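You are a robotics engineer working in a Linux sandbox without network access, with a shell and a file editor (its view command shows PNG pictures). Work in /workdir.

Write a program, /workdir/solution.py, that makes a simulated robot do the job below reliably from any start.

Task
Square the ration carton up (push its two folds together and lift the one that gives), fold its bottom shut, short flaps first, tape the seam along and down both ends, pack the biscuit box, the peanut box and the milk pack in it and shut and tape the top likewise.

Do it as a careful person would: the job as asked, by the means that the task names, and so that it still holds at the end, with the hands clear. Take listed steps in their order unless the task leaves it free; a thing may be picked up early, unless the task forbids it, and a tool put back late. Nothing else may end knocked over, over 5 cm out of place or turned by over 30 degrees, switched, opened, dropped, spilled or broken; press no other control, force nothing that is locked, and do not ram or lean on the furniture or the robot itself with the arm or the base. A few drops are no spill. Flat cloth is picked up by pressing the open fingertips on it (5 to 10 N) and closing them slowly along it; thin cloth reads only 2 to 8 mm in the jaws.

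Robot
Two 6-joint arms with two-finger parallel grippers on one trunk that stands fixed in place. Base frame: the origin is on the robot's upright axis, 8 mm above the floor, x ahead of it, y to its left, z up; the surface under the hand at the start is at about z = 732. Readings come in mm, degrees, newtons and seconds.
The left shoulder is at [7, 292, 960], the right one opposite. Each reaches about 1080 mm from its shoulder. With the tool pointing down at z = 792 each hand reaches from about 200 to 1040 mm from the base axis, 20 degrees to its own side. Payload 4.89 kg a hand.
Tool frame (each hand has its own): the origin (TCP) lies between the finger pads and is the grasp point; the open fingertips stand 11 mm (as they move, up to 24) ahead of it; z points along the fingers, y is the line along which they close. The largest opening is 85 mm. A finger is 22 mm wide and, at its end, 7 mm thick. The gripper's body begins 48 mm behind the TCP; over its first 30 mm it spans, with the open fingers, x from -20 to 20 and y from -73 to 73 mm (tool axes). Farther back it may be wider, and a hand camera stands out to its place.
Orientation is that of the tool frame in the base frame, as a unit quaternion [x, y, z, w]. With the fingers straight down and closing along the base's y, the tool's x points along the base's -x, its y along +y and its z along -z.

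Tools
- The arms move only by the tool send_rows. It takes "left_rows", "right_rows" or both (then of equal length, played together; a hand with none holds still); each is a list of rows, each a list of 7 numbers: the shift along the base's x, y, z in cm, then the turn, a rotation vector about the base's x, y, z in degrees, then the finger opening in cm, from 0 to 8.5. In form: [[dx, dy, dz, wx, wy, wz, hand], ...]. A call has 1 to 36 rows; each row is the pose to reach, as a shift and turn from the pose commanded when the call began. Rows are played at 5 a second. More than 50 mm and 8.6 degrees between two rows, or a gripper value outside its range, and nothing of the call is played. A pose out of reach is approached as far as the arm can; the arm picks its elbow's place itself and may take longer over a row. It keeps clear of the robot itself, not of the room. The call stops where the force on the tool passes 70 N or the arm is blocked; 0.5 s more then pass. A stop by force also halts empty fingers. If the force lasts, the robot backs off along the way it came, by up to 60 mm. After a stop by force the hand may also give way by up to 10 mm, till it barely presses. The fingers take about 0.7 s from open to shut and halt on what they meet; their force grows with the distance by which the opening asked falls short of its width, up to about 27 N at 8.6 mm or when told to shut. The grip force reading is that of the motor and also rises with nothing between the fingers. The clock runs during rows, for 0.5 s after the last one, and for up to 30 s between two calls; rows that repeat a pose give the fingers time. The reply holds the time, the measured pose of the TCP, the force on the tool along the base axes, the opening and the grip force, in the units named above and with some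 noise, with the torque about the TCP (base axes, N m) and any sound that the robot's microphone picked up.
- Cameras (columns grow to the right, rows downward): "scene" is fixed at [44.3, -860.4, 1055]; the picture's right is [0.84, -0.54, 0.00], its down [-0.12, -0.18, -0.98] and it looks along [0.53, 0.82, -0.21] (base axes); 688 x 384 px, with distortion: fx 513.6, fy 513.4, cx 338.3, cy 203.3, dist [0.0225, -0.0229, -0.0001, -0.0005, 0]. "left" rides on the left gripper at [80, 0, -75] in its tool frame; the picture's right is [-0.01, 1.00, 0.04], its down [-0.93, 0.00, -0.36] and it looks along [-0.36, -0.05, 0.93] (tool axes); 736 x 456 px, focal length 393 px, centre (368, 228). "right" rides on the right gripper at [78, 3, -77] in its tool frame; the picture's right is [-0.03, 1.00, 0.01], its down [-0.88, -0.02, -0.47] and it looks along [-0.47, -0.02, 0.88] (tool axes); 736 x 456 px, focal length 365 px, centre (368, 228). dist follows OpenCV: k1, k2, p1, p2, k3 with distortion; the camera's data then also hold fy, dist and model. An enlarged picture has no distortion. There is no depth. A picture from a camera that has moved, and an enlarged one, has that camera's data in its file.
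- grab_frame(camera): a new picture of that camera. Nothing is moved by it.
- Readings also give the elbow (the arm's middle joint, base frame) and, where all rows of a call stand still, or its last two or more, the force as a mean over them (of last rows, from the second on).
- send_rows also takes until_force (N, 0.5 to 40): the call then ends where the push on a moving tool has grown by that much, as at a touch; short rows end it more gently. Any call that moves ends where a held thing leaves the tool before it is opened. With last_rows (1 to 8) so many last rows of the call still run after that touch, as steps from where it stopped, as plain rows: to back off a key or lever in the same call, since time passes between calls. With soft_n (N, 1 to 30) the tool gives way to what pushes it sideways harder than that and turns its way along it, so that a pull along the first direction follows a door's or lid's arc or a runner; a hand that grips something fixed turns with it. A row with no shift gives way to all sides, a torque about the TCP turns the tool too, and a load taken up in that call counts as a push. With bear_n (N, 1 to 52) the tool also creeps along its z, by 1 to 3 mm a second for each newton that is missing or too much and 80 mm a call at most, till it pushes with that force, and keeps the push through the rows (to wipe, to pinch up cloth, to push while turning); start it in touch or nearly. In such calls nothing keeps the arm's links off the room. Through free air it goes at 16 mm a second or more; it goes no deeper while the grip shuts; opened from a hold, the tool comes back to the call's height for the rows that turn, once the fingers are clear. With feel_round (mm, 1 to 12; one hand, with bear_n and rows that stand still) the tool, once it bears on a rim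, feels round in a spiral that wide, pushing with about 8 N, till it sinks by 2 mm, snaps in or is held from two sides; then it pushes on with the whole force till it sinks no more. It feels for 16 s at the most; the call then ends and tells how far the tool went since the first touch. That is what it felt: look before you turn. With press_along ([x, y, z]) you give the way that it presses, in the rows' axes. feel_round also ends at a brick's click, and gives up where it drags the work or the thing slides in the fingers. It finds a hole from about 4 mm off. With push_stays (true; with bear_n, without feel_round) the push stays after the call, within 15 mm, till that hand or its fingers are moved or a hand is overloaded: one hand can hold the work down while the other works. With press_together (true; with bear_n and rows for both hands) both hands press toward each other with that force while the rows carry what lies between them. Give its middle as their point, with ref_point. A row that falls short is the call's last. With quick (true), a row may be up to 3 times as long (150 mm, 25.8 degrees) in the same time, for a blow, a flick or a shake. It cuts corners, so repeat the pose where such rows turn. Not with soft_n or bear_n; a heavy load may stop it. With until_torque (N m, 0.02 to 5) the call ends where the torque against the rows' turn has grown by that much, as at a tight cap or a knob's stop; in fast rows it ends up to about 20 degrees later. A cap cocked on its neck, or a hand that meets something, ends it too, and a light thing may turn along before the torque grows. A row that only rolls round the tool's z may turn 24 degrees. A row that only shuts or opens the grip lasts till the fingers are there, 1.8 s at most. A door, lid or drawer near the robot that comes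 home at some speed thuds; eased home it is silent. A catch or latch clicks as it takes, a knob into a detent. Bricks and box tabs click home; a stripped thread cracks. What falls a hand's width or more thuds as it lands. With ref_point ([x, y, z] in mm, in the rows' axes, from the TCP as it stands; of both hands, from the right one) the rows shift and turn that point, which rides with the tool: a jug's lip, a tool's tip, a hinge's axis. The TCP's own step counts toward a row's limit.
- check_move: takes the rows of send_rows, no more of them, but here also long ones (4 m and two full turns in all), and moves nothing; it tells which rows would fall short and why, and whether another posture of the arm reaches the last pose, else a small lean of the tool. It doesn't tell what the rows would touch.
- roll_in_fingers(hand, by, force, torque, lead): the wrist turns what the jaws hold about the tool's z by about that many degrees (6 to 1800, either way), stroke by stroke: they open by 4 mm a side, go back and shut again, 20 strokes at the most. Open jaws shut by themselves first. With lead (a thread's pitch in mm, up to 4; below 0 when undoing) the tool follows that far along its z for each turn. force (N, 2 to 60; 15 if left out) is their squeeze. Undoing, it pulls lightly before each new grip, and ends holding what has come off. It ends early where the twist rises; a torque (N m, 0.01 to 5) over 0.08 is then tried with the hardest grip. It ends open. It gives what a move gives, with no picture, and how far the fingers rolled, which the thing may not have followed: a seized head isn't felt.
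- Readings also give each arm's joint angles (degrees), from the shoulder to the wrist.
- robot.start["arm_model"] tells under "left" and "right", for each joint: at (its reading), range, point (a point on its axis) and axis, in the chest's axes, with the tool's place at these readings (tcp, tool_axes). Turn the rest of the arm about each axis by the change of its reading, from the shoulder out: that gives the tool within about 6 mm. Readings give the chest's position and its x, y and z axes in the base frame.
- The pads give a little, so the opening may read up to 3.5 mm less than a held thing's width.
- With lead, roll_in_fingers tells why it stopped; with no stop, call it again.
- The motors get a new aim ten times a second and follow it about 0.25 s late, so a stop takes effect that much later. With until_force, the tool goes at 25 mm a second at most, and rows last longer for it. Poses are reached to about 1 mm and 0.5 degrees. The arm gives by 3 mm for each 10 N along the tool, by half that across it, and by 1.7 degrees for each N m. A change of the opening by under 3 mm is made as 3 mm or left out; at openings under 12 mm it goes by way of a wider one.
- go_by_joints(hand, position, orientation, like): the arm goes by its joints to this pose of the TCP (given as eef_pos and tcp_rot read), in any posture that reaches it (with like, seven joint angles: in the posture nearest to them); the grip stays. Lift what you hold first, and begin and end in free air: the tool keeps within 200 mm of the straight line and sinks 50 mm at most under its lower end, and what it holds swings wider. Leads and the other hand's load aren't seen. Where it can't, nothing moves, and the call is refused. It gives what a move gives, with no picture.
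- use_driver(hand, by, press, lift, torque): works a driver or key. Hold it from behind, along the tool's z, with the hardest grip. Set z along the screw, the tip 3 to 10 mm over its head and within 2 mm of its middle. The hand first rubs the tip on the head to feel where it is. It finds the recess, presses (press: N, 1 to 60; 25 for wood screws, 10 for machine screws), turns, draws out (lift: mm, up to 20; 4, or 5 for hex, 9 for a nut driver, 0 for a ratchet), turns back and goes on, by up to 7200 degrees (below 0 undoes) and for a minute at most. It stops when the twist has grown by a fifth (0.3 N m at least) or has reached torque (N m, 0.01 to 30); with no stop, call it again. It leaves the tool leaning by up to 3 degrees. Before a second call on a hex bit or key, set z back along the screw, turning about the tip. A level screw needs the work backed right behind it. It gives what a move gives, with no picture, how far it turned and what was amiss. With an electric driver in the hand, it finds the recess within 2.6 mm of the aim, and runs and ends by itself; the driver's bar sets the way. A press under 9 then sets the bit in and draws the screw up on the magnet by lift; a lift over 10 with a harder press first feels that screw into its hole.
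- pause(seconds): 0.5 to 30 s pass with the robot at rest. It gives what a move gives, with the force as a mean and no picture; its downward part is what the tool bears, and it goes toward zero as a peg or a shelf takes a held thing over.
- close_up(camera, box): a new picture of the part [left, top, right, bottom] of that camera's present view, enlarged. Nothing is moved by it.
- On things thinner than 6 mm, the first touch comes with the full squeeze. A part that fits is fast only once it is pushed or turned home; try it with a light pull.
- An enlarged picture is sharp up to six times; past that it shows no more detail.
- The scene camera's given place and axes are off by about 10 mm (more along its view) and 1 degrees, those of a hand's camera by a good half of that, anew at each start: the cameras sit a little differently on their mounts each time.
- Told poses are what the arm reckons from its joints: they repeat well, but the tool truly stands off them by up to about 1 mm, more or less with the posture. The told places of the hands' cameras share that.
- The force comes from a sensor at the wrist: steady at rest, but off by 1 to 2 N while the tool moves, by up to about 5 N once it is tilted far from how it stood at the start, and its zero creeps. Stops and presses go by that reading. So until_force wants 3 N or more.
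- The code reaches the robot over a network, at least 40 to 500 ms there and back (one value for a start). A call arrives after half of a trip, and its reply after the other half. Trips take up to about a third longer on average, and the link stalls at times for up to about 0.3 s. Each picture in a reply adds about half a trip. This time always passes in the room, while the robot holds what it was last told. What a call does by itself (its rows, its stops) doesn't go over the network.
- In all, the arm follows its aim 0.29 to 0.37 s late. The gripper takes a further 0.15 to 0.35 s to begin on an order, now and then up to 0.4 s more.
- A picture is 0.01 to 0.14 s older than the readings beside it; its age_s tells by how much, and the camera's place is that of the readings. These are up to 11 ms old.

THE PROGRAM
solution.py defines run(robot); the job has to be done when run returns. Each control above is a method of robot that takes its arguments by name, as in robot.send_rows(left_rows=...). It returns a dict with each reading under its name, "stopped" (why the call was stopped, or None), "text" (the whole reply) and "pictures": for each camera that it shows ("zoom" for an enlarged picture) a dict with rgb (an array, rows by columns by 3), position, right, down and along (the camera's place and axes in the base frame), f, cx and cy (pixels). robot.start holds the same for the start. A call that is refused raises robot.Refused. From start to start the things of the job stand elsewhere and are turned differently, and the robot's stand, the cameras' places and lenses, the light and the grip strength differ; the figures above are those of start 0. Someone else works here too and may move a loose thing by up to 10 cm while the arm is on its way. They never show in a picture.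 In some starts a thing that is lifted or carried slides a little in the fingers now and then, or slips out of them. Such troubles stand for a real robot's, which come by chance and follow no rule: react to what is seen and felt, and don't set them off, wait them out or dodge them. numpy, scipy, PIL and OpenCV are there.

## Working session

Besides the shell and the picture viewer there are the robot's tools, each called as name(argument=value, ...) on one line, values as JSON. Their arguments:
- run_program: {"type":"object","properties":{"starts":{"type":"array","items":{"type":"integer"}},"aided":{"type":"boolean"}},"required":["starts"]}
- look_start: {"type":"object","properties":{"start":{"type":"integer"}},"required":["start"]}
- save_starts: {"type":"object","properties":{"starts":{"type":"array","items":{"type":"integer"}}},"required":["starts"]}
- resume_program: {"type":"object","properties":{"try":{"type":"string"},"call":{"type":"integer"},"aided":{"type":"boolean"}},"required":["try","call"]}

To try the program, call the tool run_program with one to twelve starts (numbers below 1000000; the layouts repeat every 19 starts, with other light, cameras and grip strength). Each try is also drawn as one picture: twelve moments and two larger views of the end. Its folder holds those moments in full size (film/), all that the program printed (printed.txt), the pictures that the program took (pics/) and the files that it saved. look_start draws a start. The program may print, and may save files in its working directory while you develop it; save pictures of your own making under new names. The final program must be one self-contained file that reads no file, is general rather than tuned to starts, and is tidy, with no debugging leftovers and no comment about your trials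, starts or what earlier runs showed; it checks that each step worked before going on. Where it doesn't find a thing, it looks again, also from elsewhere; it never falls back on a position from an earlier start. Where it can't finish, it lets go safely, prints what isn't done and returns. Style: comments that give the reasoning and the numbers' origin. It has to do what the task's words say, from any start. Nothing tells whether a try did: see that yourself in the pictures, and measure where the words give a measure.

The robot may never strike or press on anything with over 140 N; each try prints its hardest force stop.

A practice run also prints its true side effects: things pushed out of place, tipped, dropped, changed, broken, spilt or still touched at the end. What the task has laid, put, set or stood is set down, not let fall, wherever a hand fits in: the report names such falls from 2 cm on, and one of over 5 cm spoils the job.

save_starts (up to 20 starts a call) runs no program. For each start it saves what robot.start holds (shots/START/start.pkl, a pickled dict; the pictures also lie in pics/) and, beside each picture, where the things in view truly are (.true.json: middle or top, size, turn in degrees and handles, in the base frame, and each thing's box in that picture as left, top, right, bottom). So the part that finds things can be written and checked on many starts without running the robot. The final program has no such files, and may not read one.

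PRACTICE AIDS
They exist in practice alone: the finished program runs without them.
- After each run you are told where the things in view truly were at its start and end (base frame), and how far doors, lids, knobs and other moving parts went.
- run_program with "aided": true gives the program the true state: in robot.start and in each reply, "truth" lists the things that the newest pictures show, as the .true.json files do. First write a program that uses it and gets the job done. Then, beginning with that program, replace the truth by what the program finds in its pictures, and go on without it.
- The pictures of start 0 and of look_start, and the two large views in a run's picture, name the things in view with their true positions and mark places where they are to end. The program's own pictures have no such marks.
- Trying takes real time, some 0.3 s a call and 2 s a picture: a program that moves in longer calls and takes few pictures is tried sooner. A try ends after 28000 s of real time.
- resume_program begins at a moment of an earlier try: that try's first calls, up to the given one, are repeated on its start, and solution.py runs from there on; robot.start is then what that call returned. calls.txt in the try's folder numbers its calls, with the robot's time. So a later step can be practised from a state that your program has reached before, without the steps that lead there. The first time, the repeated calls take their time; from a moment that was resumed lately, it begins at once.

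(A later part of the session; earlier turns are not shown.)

```bash
cd /workdir && ls && ls src dev runs && wc -l src/* dev/*.py
```

```text
dev
pics
runs
shots
solution.py
src
start0
dev:
all_scene.png
e1.py
e10.py
e11.py
e12.py
e13.py
e14.py
e15.py
e16.py
e17.py
e18.py
e19.py
e2.py
e20.py
e3.py
e4.py
e5.py
e6.py
e7.py
e8.py
e9.py
feas.py
fitbody.py
fitself.py
geo.py
kin.py
lay.py
lib0.py
m.png
m2.png
mont.py
tplan.py
vis0.py

runs:
002_start0
003_start0
004_start0
005_start0
006_start0
007_start0
008_start5
009_start9
010_start9
011_start9
012_start9
013_start9
014_start5
015_start9
016_start9
017_start9
018_start9
019_start9
020_start9
021_start9
022_start9
023_start9

src:
a_geo.py
b_paths.py
c_plan.py
  228 src/a_geo.py
  152 src/b_paths.py
  161 src/c_plan.py
   24 dev/e1.py
   37 dev/e10.py
   30 dev/e11.py
   18 dev/e12.py
   32 dev/e13.py
   30 dev/e14.py
   31 dev/e15.py
   26 dev/e16.py
   41 dev/e17.py
   22 dev/e18.py
   28 dev/e19.py
   19 dev/e2.py
    9 dev/e20.py
   28 dev/e3.py
   38 dev/e4.py
   36 dev/e5.py
   17 dev/e6.py
   45 dev/e7.py
   24 dev/e8.py
   35 dev/e9.py
   32 dev/feas.py
    6 dev/fitbody.py
   30 dev/fitself.py
   53 dev/geo.py
   17 dev/kin.py
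   12 dev/lay.py
   93 dev/lib0.py
   15 dev/mont.py
   16 dev/tplan.py
   21 dev/vis0.py
 1406 total
```

```bash
cd /workdir && cat src/a_geo.py src/b_paths.py
```

```text
"""Erect, tape, pack and close the ration carton.

Lengths are in mm, angles in degrees, forces in N. A pose is a 4 x 4 matrix in the base frame
unless said otherwise. The file has five parts: geometry and a model of the arms, the hands'
paths for each step, the planner that picks places where those paths fit, vision, and the job.
"""
import itertools

import cv2
import numpy as np
from scipy import ndimage
from scipy.optimize import least_squares
from scipy.spatial import ConvexHull
from scipy.spatial.transform import Rotation

# ------------------------------------------------------------------------------------- geometry

X, Y, Z = np.eye(3)
HANDS = ("left", "right")
inv = np.linalg.inv
norm = np.linalg.norm


class Trouble(Exception):
    """A step did not come out as it should."""


def sind(angle):
    return np.sin(np.radians(angle))


def cosd(angle):
    return np.cos(np.radians(angle))


def wrap(angle, period=360):
    return (angle + period / 2) % period - period / 2


def shift(x=0.0, y=0.0, z=0.0):
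    pose = np.eye(4)
    pose[:3, 3] = x, y, z
    return pose


def turn(axis, angle=1.0):
    pose = np.eye(4)
    pose[:3, :3] = cv2.Rodrigues(np.radians(np.asarray(axis, float) * angle))[0]
    return pose


def place(x, y, z, yaw):
    return shift(x, y, z) @ turn(Z, yaw)


def yaw_of(pose):
    return np.degrees(np.arctan2(pose[1, 0], pose[0, 0]))


def apply(pose, points):
    """Points carried by one pose or by each of many."""
    return np.asarray(points, float) @ np.swapaxes(pose[..., :3, :3], -1, -2) + pose[..., None, :3, 3]


def difference(a, b):
    """Shift and rotation vector, in base axes, that lead from pose a to pose b."""
    return b[:3, 3] - a[:3, 3], Rotation.from_matrix(b[:3, :3] @ a[:3, :3].T).as_rotvec(degrees=True)


def blend(a, b, part):
    step, spin = difference(a, b)
    pose = turn(spin, part) @ a
    pose[:3, 3] = a[:3, 3] + part * step
    return pose


def refine(path, mm, degrees):
    """Fill in a path of pose tuples so that no step is longer than given; the first is left out."""
    fine = []
    for here, there in zip(path, path[1:]):
        sizes = [max(norm(s) / mm, norm(r) / degrees) for s, r in map(difference, here, there)]
        count = max(1, int(np.ceil(max(sizes) - 1e-6)))
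        fine += [[blend(a, b, (k + 1) / count) for a, b in zip(here, there)] for k in range(count)]
    return fine


class Block:
    """A cuboid of that size standing on the origin of its pose."""

    def __init__(self, pose, size):
        self.pose, self.size = pose, np.asarray(size, float)

    def distance(self, points):
        out = abs((points - self.pose[:3, 3]) @ self.pose[:3, :3] - self.size * Z / 2) - self.size / 2
        return norm(np.maximum(out, 0), axis=-1) + np.minimum(out.max(-1), 0)

    def corners(self):
        return apply(self.pose, self.size * list(itertools.product((-.5, .5), (-.5, .5), (0, 1))))


# ----------------------------------------------------------------------------------- the things

# The carton is a standard slotted case; the creases hinge at the board's inner face.
LENGTH, WIDTH, HEIGHT, BOARD, FLAP = 210.0, 140.0, 114.5, 3.5, 71.0
END, SIDE = LENGTH / 2 + BOARD, WIDTH / 2 + BOARD       # from its middle to the walls' outer faces
CREASE = 55.5                                           # from its middle to a long flap's crease
SHORT_DROP = 4.0                                        # the short flaps hinge that much lower
SPAN = CREASE + FLAP                                    # from its middle to the open flaps' edges
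RIM_INVERTED, RIM_UPRIGHT = SPAN + CREASE, HEIGHT / 2 + CREASE      # upper creases over the table
# The flat's frame lies under the middle of its lower long wall, x toward the fold that gives,
# y toward the top flaps. A standing carton's frame lies under its middle, x along the seam.
FLAT_MIDDLE = shift(WIDTH / 2)
FLAT_SIZE = (LENGTH + WIDTH, 2 * SPAN, 11.0)

# The tape gun's frame: on the side plate that it lies on, x toward the nose.
ROLL, ROLL_RADIUS, HUB_RADIUS, ROLL_TOP = (29.0, 8.0), 55.0, 38.0, 53.0
ROLLER, ROLLER_RADIUS, TAPE_WIDTH = (141.0, -50.0, 28.0), 12.5, 48.0
HANDLE, HANDLE_SIZE = shift(-94, -16.5, 12), (120.0, 22.0, 32.0)
GUN_BALLS = np.array([[29, 8, 28, 58], [90, -22, 28, 34], [135, -44, 28, 29], [-135, -16, 28, 22]], float)

# The leaflet is an A3 sheet on a stand; its frame lies under the middle of its lower edge, x to its back.
LEAFLET_WIDTH, LEAFLET_HEIGHT, LEAFLET_LEAN = 420.0, 297.0, 27.0


def gun_blocks(pose):
    return [Block(pose @ shift(*ROLL), (110, 110, 58)), Block(pose @ shift(115, -25), (80, 76, 54)),
            Block(pose @ HANDLE, HANDLE_SIZE)]


def leaflet_blocks(pose):
    return [Block(pose @ turn(Y, LEAFLET_LEAN) @ shift(60), (120, LEAFLET_WIDTH, LEAFLET_HEIGHT))]


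def outline(length, width, z=0.0, count=6):
    """Points round a level rectangle."""
    ring = np.array([[1, 1], [-1, 1], [-1, -1], [1, -1], [1, 1]]) * [length / 2, width / 2]
    points = np.concatenate([np.linspace(a, b, count, endpoint=False) for a, b in zip(ring, ring[1:])])
    return np.c_[points, np.full(len(points), z)]


# ------------------------------------------------------------------------------------- the arms

# Link lengths and places are those of robot.start["arm_model"]; the radii wrap the visible shells.
UPPER_ARM, FOREARM, WRIST_SIDE, WRIST_LINK, WRIST_TO_TCP = 425.0, 392.0, 134.0, 100.0, 242.0
ARM_BASE = {"left": np.array([60.0, 420.0, 960.0]), "right": np.array([60.0, -420.0, 960.0])}
UPPER_BALLS, FORE_BALLS, ARM_BALLS = 8, 19, 27          # where each part ends in an arm's list of balls
OPEN, SHUT = 85.0, 0.0
PAD = 11.0                                              # half a finger's width


def tip_ahead(opening):
    """How far the fingertips stand ahead of the TCP; the linkage draws them back as it opens."""
    return np.interp(opening, (0, 22, 45, 65, 85), (24.2, 24, 22, 18, 11))


def hand_balls(opening):
    """Gripper, camera and plug block as balls (x, y, z, radius) in the tool's frame."""
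    wide = opening / OPEN
    jaw = [(opening / 2 + 2, tip_ahead(opening) - 8, 9), (opening / 2 + 6, -6, 12),
           (20 + 37 * wide, -32, 18), (42 + 13 * wide, -62, 20)]
    body = [(0, 0, -75, 30), (0, 0, -120, 40), (0, 0, -165, 40), (79, 0, -92, 20), (-38, 0, -97, 24)]
    return np.array([(0, s * y, z, r) for y, z, r in jaw for s in (1, -1)] + body, float)


def ball_gap(a, a_radii, b, b_radii):
    square = (a * a).sum(2)[:, :, None] + (b * b).sum(2)[:, None] - 2 * a @ b.transpose(0, 2, 1)
    return (np.sqrt(np.maximum(square, 0)) - a_radii[:, None] - b_radii).min((1, 2))


def arm_balls(hand, poses, tool):
    """Solve the elbow-up posture for many poses. Returns the balls of arm and tool and what is left
    to the joints' ends and to the robot's own body, a degree counting as 3 mm."""
    def dot(a, b):
        return (a * b).sum(1)

    side, base = (1 if hand == "left" else -1), ARM_BASE[hand]
    x, z = poses[:, :3, 0], poses[:, :3, 2]
    wrist = poses[:, :3, 3] - WRIST_TO_TCP * z
    out = wrist - base
    pan = np.arctan2(out[:, 1], out[:, 0]) + side * np.arcsin(np.minimum(1, WRIST_SIDE / norm(out[:, :2], axis=1)))
    ahead = np.stack([np.cos(pan), np.sin(pan), 0 * pan], 1)
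    across = np.cross(Z, ahead)
    link = np.cross(z, across)
    link /= norm(link, axis=1, keepdims=True) + 1e-9
    knuckle = wrist - WRIST_LINK * link
    far, high = dot(knuckle - base, ahead), knuckle[:, 2] - base[2]
    stretch = np.hypot(far, high)
    bend = np.arccos(np.clip((stretch ** 2 - UPPER_ARM ** 2 - FOREARM ** 2) / (2 * UPPER_ARM * FOREARM), -1, 1))
    lift = np.arctan2(far, high) - np.arctan2(FOREARM * np.sin(bend), UPPER_ARM + FOREARM * np.cos(bend))
    elbow = base + UPPER_ARM * (ahead * np.sin(lift)[:, None] + Z * np.cos(lift)[:, None])
    pitch = np.degrees(lift + bend + np.arctan2(link[:, 2], dot(link, ahead)))
    swing = np.degrees(np.arccos(abs(dot(z, across)).clip(0, 1)))
    roll = np.degrees(np.arctan2(dot(x, np.cross(link, z)), -dot(x, link)))

    inner, cuff = -side * 138 * across, knuckle + side * 127 * across
    links = [(base + inner, elbow + inner, 55, 8), (elbow + inner / 2, elbow, 55, 2), (elbow, cuff, 42, 9),
             (cuff, knuckle, 44, 4), (knuckle, wrist, 44, 3), (wrist - 45 * z, wrist, 42, 1)]
    balls = np.concatenate([np.linspace(a, b, n, axis=1) for a, b, _, n in links] + [apply(poses, tool[:, :3])], 1)
    radii = np.concatenate([[r] * n for _, _, r, n in links] + [tool[:, 3]])

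    # The body: a mast behind the middle, the bench under both arms, and the arm's own foot.
    mast = norm(balls[..., :2] - (-20, 0), axis=2) - 35
    bench = np.maximum(balls[..., 0] - 175, balls[..., 2] - 800)
    foot = np.maximum(norm(balls[..., :2] - base[:2], axis=2) - 75, balls[..., 2] - 1030)
    foot[:, :FORE_BALLS] = np.inf
    spare = [800 - stretch, stretch - 152, 3 * (swing - 18), 3 * (172 - abs(roll)), 3 * (165 - abs(pitch - 103)),
             (np.minimum.reduce([mast, bench, foot]) - radii).min(1),
             ball_gap(balls[:, :UPPER_BALLS], radii[:UPPER_BALLS], balls[:, ARM_BALLS:], radii[ARM_BALLS:])]
    return balls, radii, np.min(spare, 0)


def clearance(poses, tools, blocks, table):
    """The least room, in mm, at each of many postures. poses and tools are dicts by hand."""
    spare, arms = [], []
    for hand in poses:
        balls, radii, own = arm_balls(hand, np.asarray(poses[hand]), tools[hand])
        low, low_radii = balls[:, FORE_BALLS - 3:], radii[FORE_BALLS - 3:]
        spare += [own, (balls[:, :ARM_BALLS, 2] - radii[:ARM_BALLS]).min(1) - table]
        spare += [(block.distance(low) - low_radii).min(1) for block in blocks]
        arms.append((balls, radii))
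    if len(arms) == 2:
        (a, ra), (b, rb) = arms
        # The controller keeps about 20 mm round the links; the two grippers may come closer.
        ra, rb = (r + 15 * (np.arange(len(r)) < ARM_BALLS) for r in (ra, rb))
        spare.append(ball_gap(a, ra, b, rb))
    return np.min(spare, 0)


# ------------------------------------------------------------------------------------ the paths
# Each path is a list of (left pose, right pose) in the frame of the flat or of the standing carton.

def finger(x, y, z, azimuth, tilt, opening=SHUT, edge=-PAD):
    """The pose with one edge of the fingertips at a point. The camera faces that azimuth and the wrist
    leans toward it, so edge -PAD leads in a push and edge +PAD is the lowest."""
    return place(x, y, z, azimuth) @ turn(Y, tilt) @ turn(X, 180) @ shift(-edge, 0, -tip_ahead(opening))


def mirrored(pose):
    """The right hand's pose, and the left one's opposite it."""
    return [turn(Z, 180) @ pose, pose]


def drag_grip(axis, tilt):
    """Two fingertips on the flat, far enough apart to turn it against the table's friction."""
    tips = mirrored(finger(105, 0, FLAT_SIZE[2], 0, tilt, edge=PAD))
    return [FLAT_MIDDLE @ turn(Z, axis) @ pose for pose in tips]


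def fold_grip(push, height=0.0):
    """The fingers' edges at the flat's two folds. Flat faces would clamp both layers and lock it; an
    edge low on the fold that stays and one high on the fold that gives make it buckle open."""
    return [finger(-LENGTH / 2 + push, 0, 3 + height, 180, 6), finger(LENGTH / 2 + WIDTH - push, 0, 9 + height, 0, 15)]


def opened_to(angle):
    """The fingers in both folds with the short walls at that angle. The push that starts the opening
    fades out; past square the lower fold rises too, so that the hands stay apart."""
    push = np.interp(angle, (5, 10, 20, 30, 50, 90), (9, 7, 4, 2, 0, -1))
    low_tilt, high_tilt = np.interp(angle, (55, 88), (6, 27)), np.interp(angle, (45, 85), (15, 30))
    rock = max(np.degrees((2 * PAD * sind(low_tilt) - 2.3) / LENGTH), angle - 88)
    pivot = np.array([LENGTH / 2, 0, 3.3])
    low = pivot + LENGTH * (Z * sind(rock) - X * cosd(rock))
    high = pivot + WIDTH * (X * cosd(angle - rock) + Z * sind(angle - rock))
    inward = push * (high - low) / norm(high - low)
    return [finger(*(low + inward), 180, low_tilt), finger(*(high - inward), 0, high_tilt)]


def off_folds():
    """Straight out of the folds: back along the arc the fingers would drag the carton with them."""
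    return [[finger(-118, 0, 12, 180, 27), finger(125, 0, 150, 0, 30)],
            [finger(-135, 0, 30, 180, 30), finger(150, 0, 155, 0, 30)],
            [finger(-140, 0, 130, 180, 30), finger(150, 0, 190, 0, 30)]]


SQUEEZE_OPENING = 70.0      # four fingertips that far apart carry the carton's weight without twisting


def quarter_turn(half, profile, way, lean, tilt):
    """Squeeze two opposite walls, half from the middle along x, and roll the carton by 90 degrees about x
    in that way (1 or -1). profile holds its corners (y, z) round the walls' middle; lean shifts the
    wrists' sweep. Returns the parts: approach, squeeze, carry, set down, let go."""
    def hands(angle, gap, air):
        height = max(-(y * sind(way * angle) + z * cosd(way * angle)) for y, z in profile) + air
        frame = shift(z=height) @ turn(X, way * (angle - 45) + lean)
        return [frame @ pose for pose in mirrored(finger(half + gap, 0, 0, 0, tilt, SQUEEZE_OPENING))]

    grip = -4                                           # the arms' give makes about 12 N of this
    return ([hands(0, 25, 70), hands(0, 22, 0)], [hands(0, grip, 0)],
            [hands(angle, grip, 14) for angle in range(0, 91, 10)], [hands(90, grip, 0.5)],
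            [hands(90, 6, 0.5), hands(90, 22, 3), hands(90, 30, 70)])


TUBE_PROFILE = list(itertools.product((-SPAN, SPAN), (-SIDE, SIDE)))


def turn_over_parts(second, way, lean, tilt):
    """One of the two quarter turns, end over end and held by the long walls, that bring the top up."""
    lying = itertools.product((way * SPAN, -way * HEIGHT / 2), (-END, END))
    inverted = itertools.product((-END, END), (-SPAN, HEIGHT / 2))
    return [turn(Z, 90) @ np.array(part) for part in quarter_turn(SIDE, list(lying if second else inverted), way, lean, tilt)]


def flap_pinch(azimuth, roll, tilt):
    """One hand's grip on the upright flap at that azimuth of the inverted carton."""
    out = (SIDE if azimuth % 180 else END) - BOARD / 2
    return turn(Z, azimuth) @ finger(out, 0, 2 * SPAN - 30, roll, tilt, edge=0)


def on_flap(wall, crease, angle, tilt):
    """A finger pushing the flap at +x inward to that angle from upright. On a flap that leans outward
    it follows the free edge; after that it bears 55 mm from the crease, for a light push."""
    radius, hinge = 55, wall - BOARD / 2
    if angle < 0:
        return finger(hinge + 2 - FLAP * sind(angle), 0, crease + FLAP * cosd(angle) + radius - FLAP, 0, tilt)
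    heel = max(0, 2 * PAD * sind(angle + tilt - 90))    # past level the finger's other edge touches first
    return finger(hinge - radius * sind(angle) + BOARD / 2 * cosd(angle), 0,
                  crease + radius * cosd(angle) + BOARD / 2 * sind(angle) + heel, 0, tilt)


def short_flaps_at(rim, angle, swap, left_tilt, right_tilt):
    return [turn(Z, azimuth + 180 * swap) @ on_flap(END, rim - SHORT_DROP, angle, tilt)
            for azimuth, tilt in ((180, left_tilt), (0, right_tilt))]


def long_flaps_at(rim, angle, tilt):
    return mirrored(turn(Z, 90) @ on_flap(SIDE, rim, angle, tilt))


def spread_at(angle, tilt):
    """Both long top flaps pushed outward from inside."""
    radius = 58
    return mirrored(finger(0, SIDE - BOARD / 2 + radius * sind(angle) - BOARD / 2 * cosd(angle),
                           RIM_UPRIGHT + radius * cosd(angle) + BOARD / 2 * sind(angle), 90, tilt, edge=PAD))


def top_of(rim):
    """Height of the shut long flaps' outer face."""
    return rim + 2.5


def straddle(rim, along, azimuth, tilt, depth=0.0):
    """The open left hand with one finger on each long flap."""
    return finger(along, 0, top_of(rim) - depth, azimuth, tilt, OPEN, PAD)


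def steady(rim, along, tilt, depth=0.0):
    """The open left hand on its own flap, beside the tape, to hold the carton against the roller."""
    return finger(along, -50, top_of(rim) - depth, -90, tilt, OPEN, PAD)


def gun_grip(slant):
    """The tool's pose in the gun's frame: across the handle, the wrist slanted toward the butt."""
    return shift(-74, HANDLE[1, 3], 33 + slant / 15) @ turn(Y, 180 - slant)


def gun_at(along, height, elevation):
    """The upright gun with its roller's axis over the seam. It runs toward +x and its handle rises
    from there by the elevation."""
    return shift(along, 0, height) @ turn(Y, 180 - elevation) @ turn(X, -90) @ shift(*np.negative(ROLLER))


TAB = 54.0                  # how far down each end wall the roller goes; the leaflet shows about half way
AT_WALL = END + ROLLER_RADIUS
LAST_WALL, CUT = 44.0, 52.0     # elevations: the blade just clears the last wall, and it bites
HANDOVER = -20.0            # where the roller waits, with enough tape down to hold both flaps


def tape_start(rim, elevation):
    """The gun's way from over the seam to the foot of the strip."""
    top = top_of(rim)
    return [gun_at(HANDOVER - 10, top + 70, elevation), gun_at(HANDOVER - 10, top + 24, elevation),
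            gun_at(-AT_WALL - 14, top + 28, elevation), gun_at(-AT_WALL - 14, top - TAB, elevation)]


def tape_end(rim):
    """The gun's way off the carton after the cut."""
    top = top_of(rim)
    return [gun_at(AT_WALL + 16, top - TAB + 4, CUT), gun_at(AT_WALL + 16, top + 20, 62), gun_at(AT_WALL, top + 70, 75)]
```

```bash
cd /workdir && cat src/c_plan.py dev/tplan.py dev/e20.py dev/lay.py
```

```text
# ---------------------------------------------------------------------------------- the planner

ENOUGH = 35.0               # more room than this is no better


def tool_with(opening, load=None, balls=None):
    """A hand's balls, with those of a load whose pose in the tool's frame is given."""
    if load is None:
        return hand_balls(opening)
    return np.vstack([hand_balls(opening), np.c_[apply(load, balls[:, :3]), balls[:, 3]]])


class Step:
    """The ways to do one step, the preferred values of each option first. path(*option) gives a few
    key postures."""

    def __init__(self, path, choices, tools):
        self.options = list(itertools.product(*choices))
        self.cost = np.array([sum(ranks) for ranks in itertools.product(*(range(len(c)) for c in choices))])
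        self.paths = np.array([path(*option) for option in self.options])
        self.tools = tools

    def best(self, frame, blocks):
        """The room that the best way leaves with the work at that frame, and that way."""
        poses = (frame @ self.paths).reshape(-1, len(self.tools), 4, 4)
        room = clearance({hand: poses[:, k] for k, hand in enumerate(self.tools)}, self.tools, blocks, frame[2, 3])
        room = np.minimum(room.reshape(len(self.options), -1).min(1), ENOUGH)
        pick = np.argmax(room - self.cost)
        return room[pick], self.options[pick]


def both(opening):
    return {hand: hand_balls(opening) for hand in HANDS}


def erecting_steps(order):
    """order is 1 where the fold that gives lies at the right hand, else -1."""
    def squaring():
        return np.array([fold_grip(-12), opened_to(50), opened_to(90), opened_to(135), *off_folds()])[:, ::order]

    def standing_up(lean, tilt):
        return np.concatenate(quarter_turn(END, TUBE_PROFILE, -1, lean, tilt))[[1, 3, 7, 12, 15, 16], ::order]

    return {"square": Step(squaring, [], both(SHUT)),
            "stand": Step(standing_up, [(0, 10, -10, 20, -20), (35, 45)], both(SQUEEZE_OPENING))}


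def closing_steps():
    rims = (RIM_INVERTED, RIM_UPRIGHT)

    def short(*option):
        return [shift(z=air) @ np.array(short_flaps_at(rim, angle, *option))
                for rim in rims for angle, air in ((-15, 40), (90, 0), (130, 0))]

    def long(tilt):
        return [long_flaps_at(RIM_INVERTED, -20, tilt), long_flaps_at(RIM_INVERTED, 90, tilt),
                long_flaps_at(RIM_UPRIGHT, -75, tilt), long_flaps_at(RIM_UPRIGHT, 90, tilt)]

    def over(*option):
        return np.concatenate([np.concatenate(turn_over_parts(k, *option))[[0, 1, 7, 12, 15, 16]] for k in (0, 1)])

    return {"over": Step(over, [(1, -1), (0, 12, -12, 24, -24), (33, 45)], both(SQUEEZE_OPENING)),
            "short": Step(short, [(0, 1), (15, 28, 2, -10), (15, 28, 2, -10)], both(SHUT)),
            "long": Step(long, [(24, 34)], both(SHUT)),
            "spread": Step(lambda tilt: [spread_at(-25, tilt), spread_at(90, tilt)], [(12, 20, 28)], both(SHUT))}


def taping_steps(slant):
    grip = gun_grip(slant)
    tools = {"left": hand_balls(OPEN), "right": tool_with(HANDLE_SIZE[1], inv(grip), GUN_BALLS)}

    def first(along, azimuth, tilt, elevation):
        return [[straddle(rim, along, azimuth, tilt), gun @ grip] for rim in (RIM_INVERTED, RIM_UPRIGHT)
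                for gun in tape_start(rim, elevation)[2:] + [gun_at(HANDOVER, top_of(rim) + 12, elevation)]]

    def second(along, tilt):
        return [[steady(rim, along, tilt), gun @ grip] for rim in (RIM_INVERTED, RIM_UPRIGHT)
                for gun in (gun_at(AT_WALL, rim, LAST_WALL), gun_at(AT_WALL, rim - TAB, LAST_WALL), tape_end(rim)[0])]

    return {"tape end": Step(second, [(-40, -10), (35, 20, 45)], tools),
            "tape start": Step(first, [(80, 55), (0, -20, -35), (28, 18, 36), (80, 72, 90)], tools)}


class Bench:
    """What is known of the table: its height, and that it reaches under all that was found on it."""

    def __init__(self, height, points):
        self.height = height
        self.sides = ConvexHull(np.asarray(points)[:, :2]).equations

    def room(self, points, blocks):
        """How far the points keep from other things; it is negative too where they leave the table."""
        inside = -(points[:, :2] @ self.sides[:, :2].T + self.sides[:, 2]).max()
        return min([ENOUGH + 4 * inside] + [block.distance(points).min() for block in blocks])


def choose(candidates, steps, blocks):
    """Of (frame, cost, room for the carton) pick the one whose tightest step has the most room for its cost.
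    Returns that worth, the frame and the way to do each step."""
    best = (-np.inf, None, None)
    for frame, cost, room in sorted(candidates, key=lambda c: c[1] - min(c[2], ENOUGH)):
        room, ways = min(room, ENOUGH), {}
        for name, step in steps.items():
            if room - cost <= best[0]:
                break
            spare, ways[name] = step.best(frame, blocks)
            room = min(room, spare)
        if room - cost > best[0]:
            best = (room - cost, frame, ways)
    return best


def swept(start, end, points):
    return np.concatenate([apply(blend(start, end, part), points) for part in (0.25, 0.5, 0.75, 1)])


def plan_erecting(bench, flat, blocks):
    """Where to square the carton and stand it up: where it lies, or after a short drag."""
    order = 1 if flat[1, 0] < 0 else -1
    middle, rim = flat @ FLAT_MIDDLE, outline(*FLAT_SIZE, count=12)
    candidates = [(flat, 0, ENOUGH)]
    for dx, dy, off in itertools.product(range(-60, 211, 30), range(-120, 121, 30), range(-30, 31, 10)):
        there = place(middle[0, 3] + dx, middle[1, 3] + dy, bench.height, off - 90 * order)
        # The flaps may hang over the table's edge; the walls may not.
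        room = min([bench.room(apply(there, outline(LENGTH + WIDTH, 2 * SIDE)), [])]
                   + [10 + block.distance(swept(middle, there, rim)).min() for block in blocks])
        if room > 18:
            cost = 8 + np.hypot(dx, dy) / 50 + abs(wrap(yaw_of(there) - yaw_of(flat))) / 30
            candidates.append((there @ inv(FLAT_MIDDLE), cost, room))
    return choose(candidates, erecting_steps(order), blocks) + (order,)


def gun_lift(gun, slant):
    """The right hand's poses over the lying gun's handle and on it."""
    grip = gun @ gun_grip(slant)
    return [shift(z=75) @ grip, grip]


def plan_work(bench, carton, gun, blocks):
    """One place and turn of the carton at which it can be shut, taped, turned over and filled, and
    the slant of the grip on the gun."""
    rim, candidates = outline(2 * END, 2 * SIDE, 20, count=8), []
    for x, y, yaw in itertools.product(range(360, 841, 30), range(-360, 61, 30), range(170, 271, 10)):
        there = place(x, y, bench.height, yaw)
        room = bench.room(apply(there, rim), blocks)
        if room > 10:
            like = there @ turn(Z, 180 * (abs(wrap(yaw - yaw_of(carton))) > 90))
            room = min([room] + [10 + block.distance(swept(carton, like, rim)).min() for block in blocks]
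                       + [block.distance(apply(there, outline(340, 2 * SIDE, 150))).min() for block in blocks])
        if room > 18:
            candidates.append((there, norm(there[:3, 3] - carton[:3, 3]) / 60, room))
    steps, best = closing_steps(), (-np.inf, None, None, None)
    for slant in (45, 30, 15, 0):
        room = clearance({"right": gun_lift(gun, slant)}, {"right": hand_balls(50)}, [], bench.height).min()
        if min(room + 10, ENOUGH - 12) > best[0]:
            worth, frame, ways = choose(candidates, {**steps, **taping_steps(slant)}, blocks)
            if min(worth, room + 10) > best[0]:
                best = (min(worth, room + 10), frame, ways, slant)
    return best


import sys,time,pickle
exec(''.join(open('/workdir/src/'+f).read() for f in('a_geo.py','b_paths.py','c_plan.py')))
TR=pickle.load(open('/workdir/dev/truths.pkl','rb'))
def scene(s):
    T=TR[s]; z=T['ration carton']['foot_top_z'][0]
    P=lambda k,d=0:place(*T[k]['centre'][:2],z,T[k]['yaw']+d)
    flat=P('ration carton'); gun=P('red tape gun'); leaf=P('leaflet',90)@shift(-96.5)
    goods={k:Block(P(k),T[k]['size']) for k in('biscuit box','peanut box','milk pack')}
    pts=np.concatenate([Block(flat@FLAT_MIDDLE,FLAT_SIZE).corners(),gun_blocks(gun)[0].corners(),apply(leaf,[[0,-210,0],[0,210,0]])]+[g.corners() for g in goods.values()])
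    return Bench(z,pts),flat,gun,leaf,goods
if __name__=='__main__':
  for s in map(int,sys.argv[1:]):
    bench,flat,gun,leaf,goods=scene(s); blocks=gun_blocks(gun)+leaflet_blocks(leaf)+list(goods.values())
    f=lambda F:'(%d,%d,%d)'%(F[0,3],F[1,3],yaw_of(F))
    t=time.time(); w,A,ways,order=plan_erecting(bench,flat,blocks); print(s,f(flat),'A %.0f'%w,f(A),ways['stand'],'%.0fs'%(time.time()-t),end=' ')
    t=time.time(); w,B,ways,sl=plan_work(bench,A,gun,blocks); print('B %.0f'%w,f(B),sl,str(list(ways.values())).replace(' ',''),'%.0fs'%(time.time()-t),flush=True)
def main(b):
    def aim(h,c,t,az=0):
        cam=b.r.start['pictures'][h]; Rc=R.from_matrix(np.array([cam['right'],cam['down'],cam['along']]).T)
        r0=R.from_quat(b.r.start[h+'_tcp_rot']); rel=r0.inv()*Rc; off=r0.inv().apply(np.array(cam['position'])-b.r.start[h+'_eef_pos'])
        want=rot_zy(np.array(t,float)-c,[cosd(az),sind(az),0]); r=want*rel.inv()
        return (np.array(c)-r.apply(off),r,85)
    for L,Rr in ((((420,120,1260),(600,0,740),0),((420,-430,1260),(600,-380,740),0)),(((560,150,1250),(900,-50,740),-20),((560,-480,1250),(900,-380,740),10))):
        b.go(left=aim('left',*L),right=aim('right',*Rr),hold=1); b.pic('left'); b.pic('right')
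    pickle.dump(b.T,open('T.pkl','wb'))
import json,glob
def truth(s):
    T={}
    for f in glob.glob(f'/workdir/shots/{s}/**/*.true.json',recursive=True):
        d=json.load(open(f))
        d=d if isinstance(d,list) else d.get('things',d)
        for t in d: T[t['name']]=t
    return T
if __name__=='__main__':
  for s in range(19):
    T=truth(s)
    print(s,' '.join('%s(%d,%d)%d'%(n,*T[k]['centre'][:2],T[k]['yaw']) for n,k in (('C','ration carton'),('G','red tape gun'),('L','leaflet'),('b','biscuit box'),('p','peanut box'),('m','milk pack')) if k in T))
```

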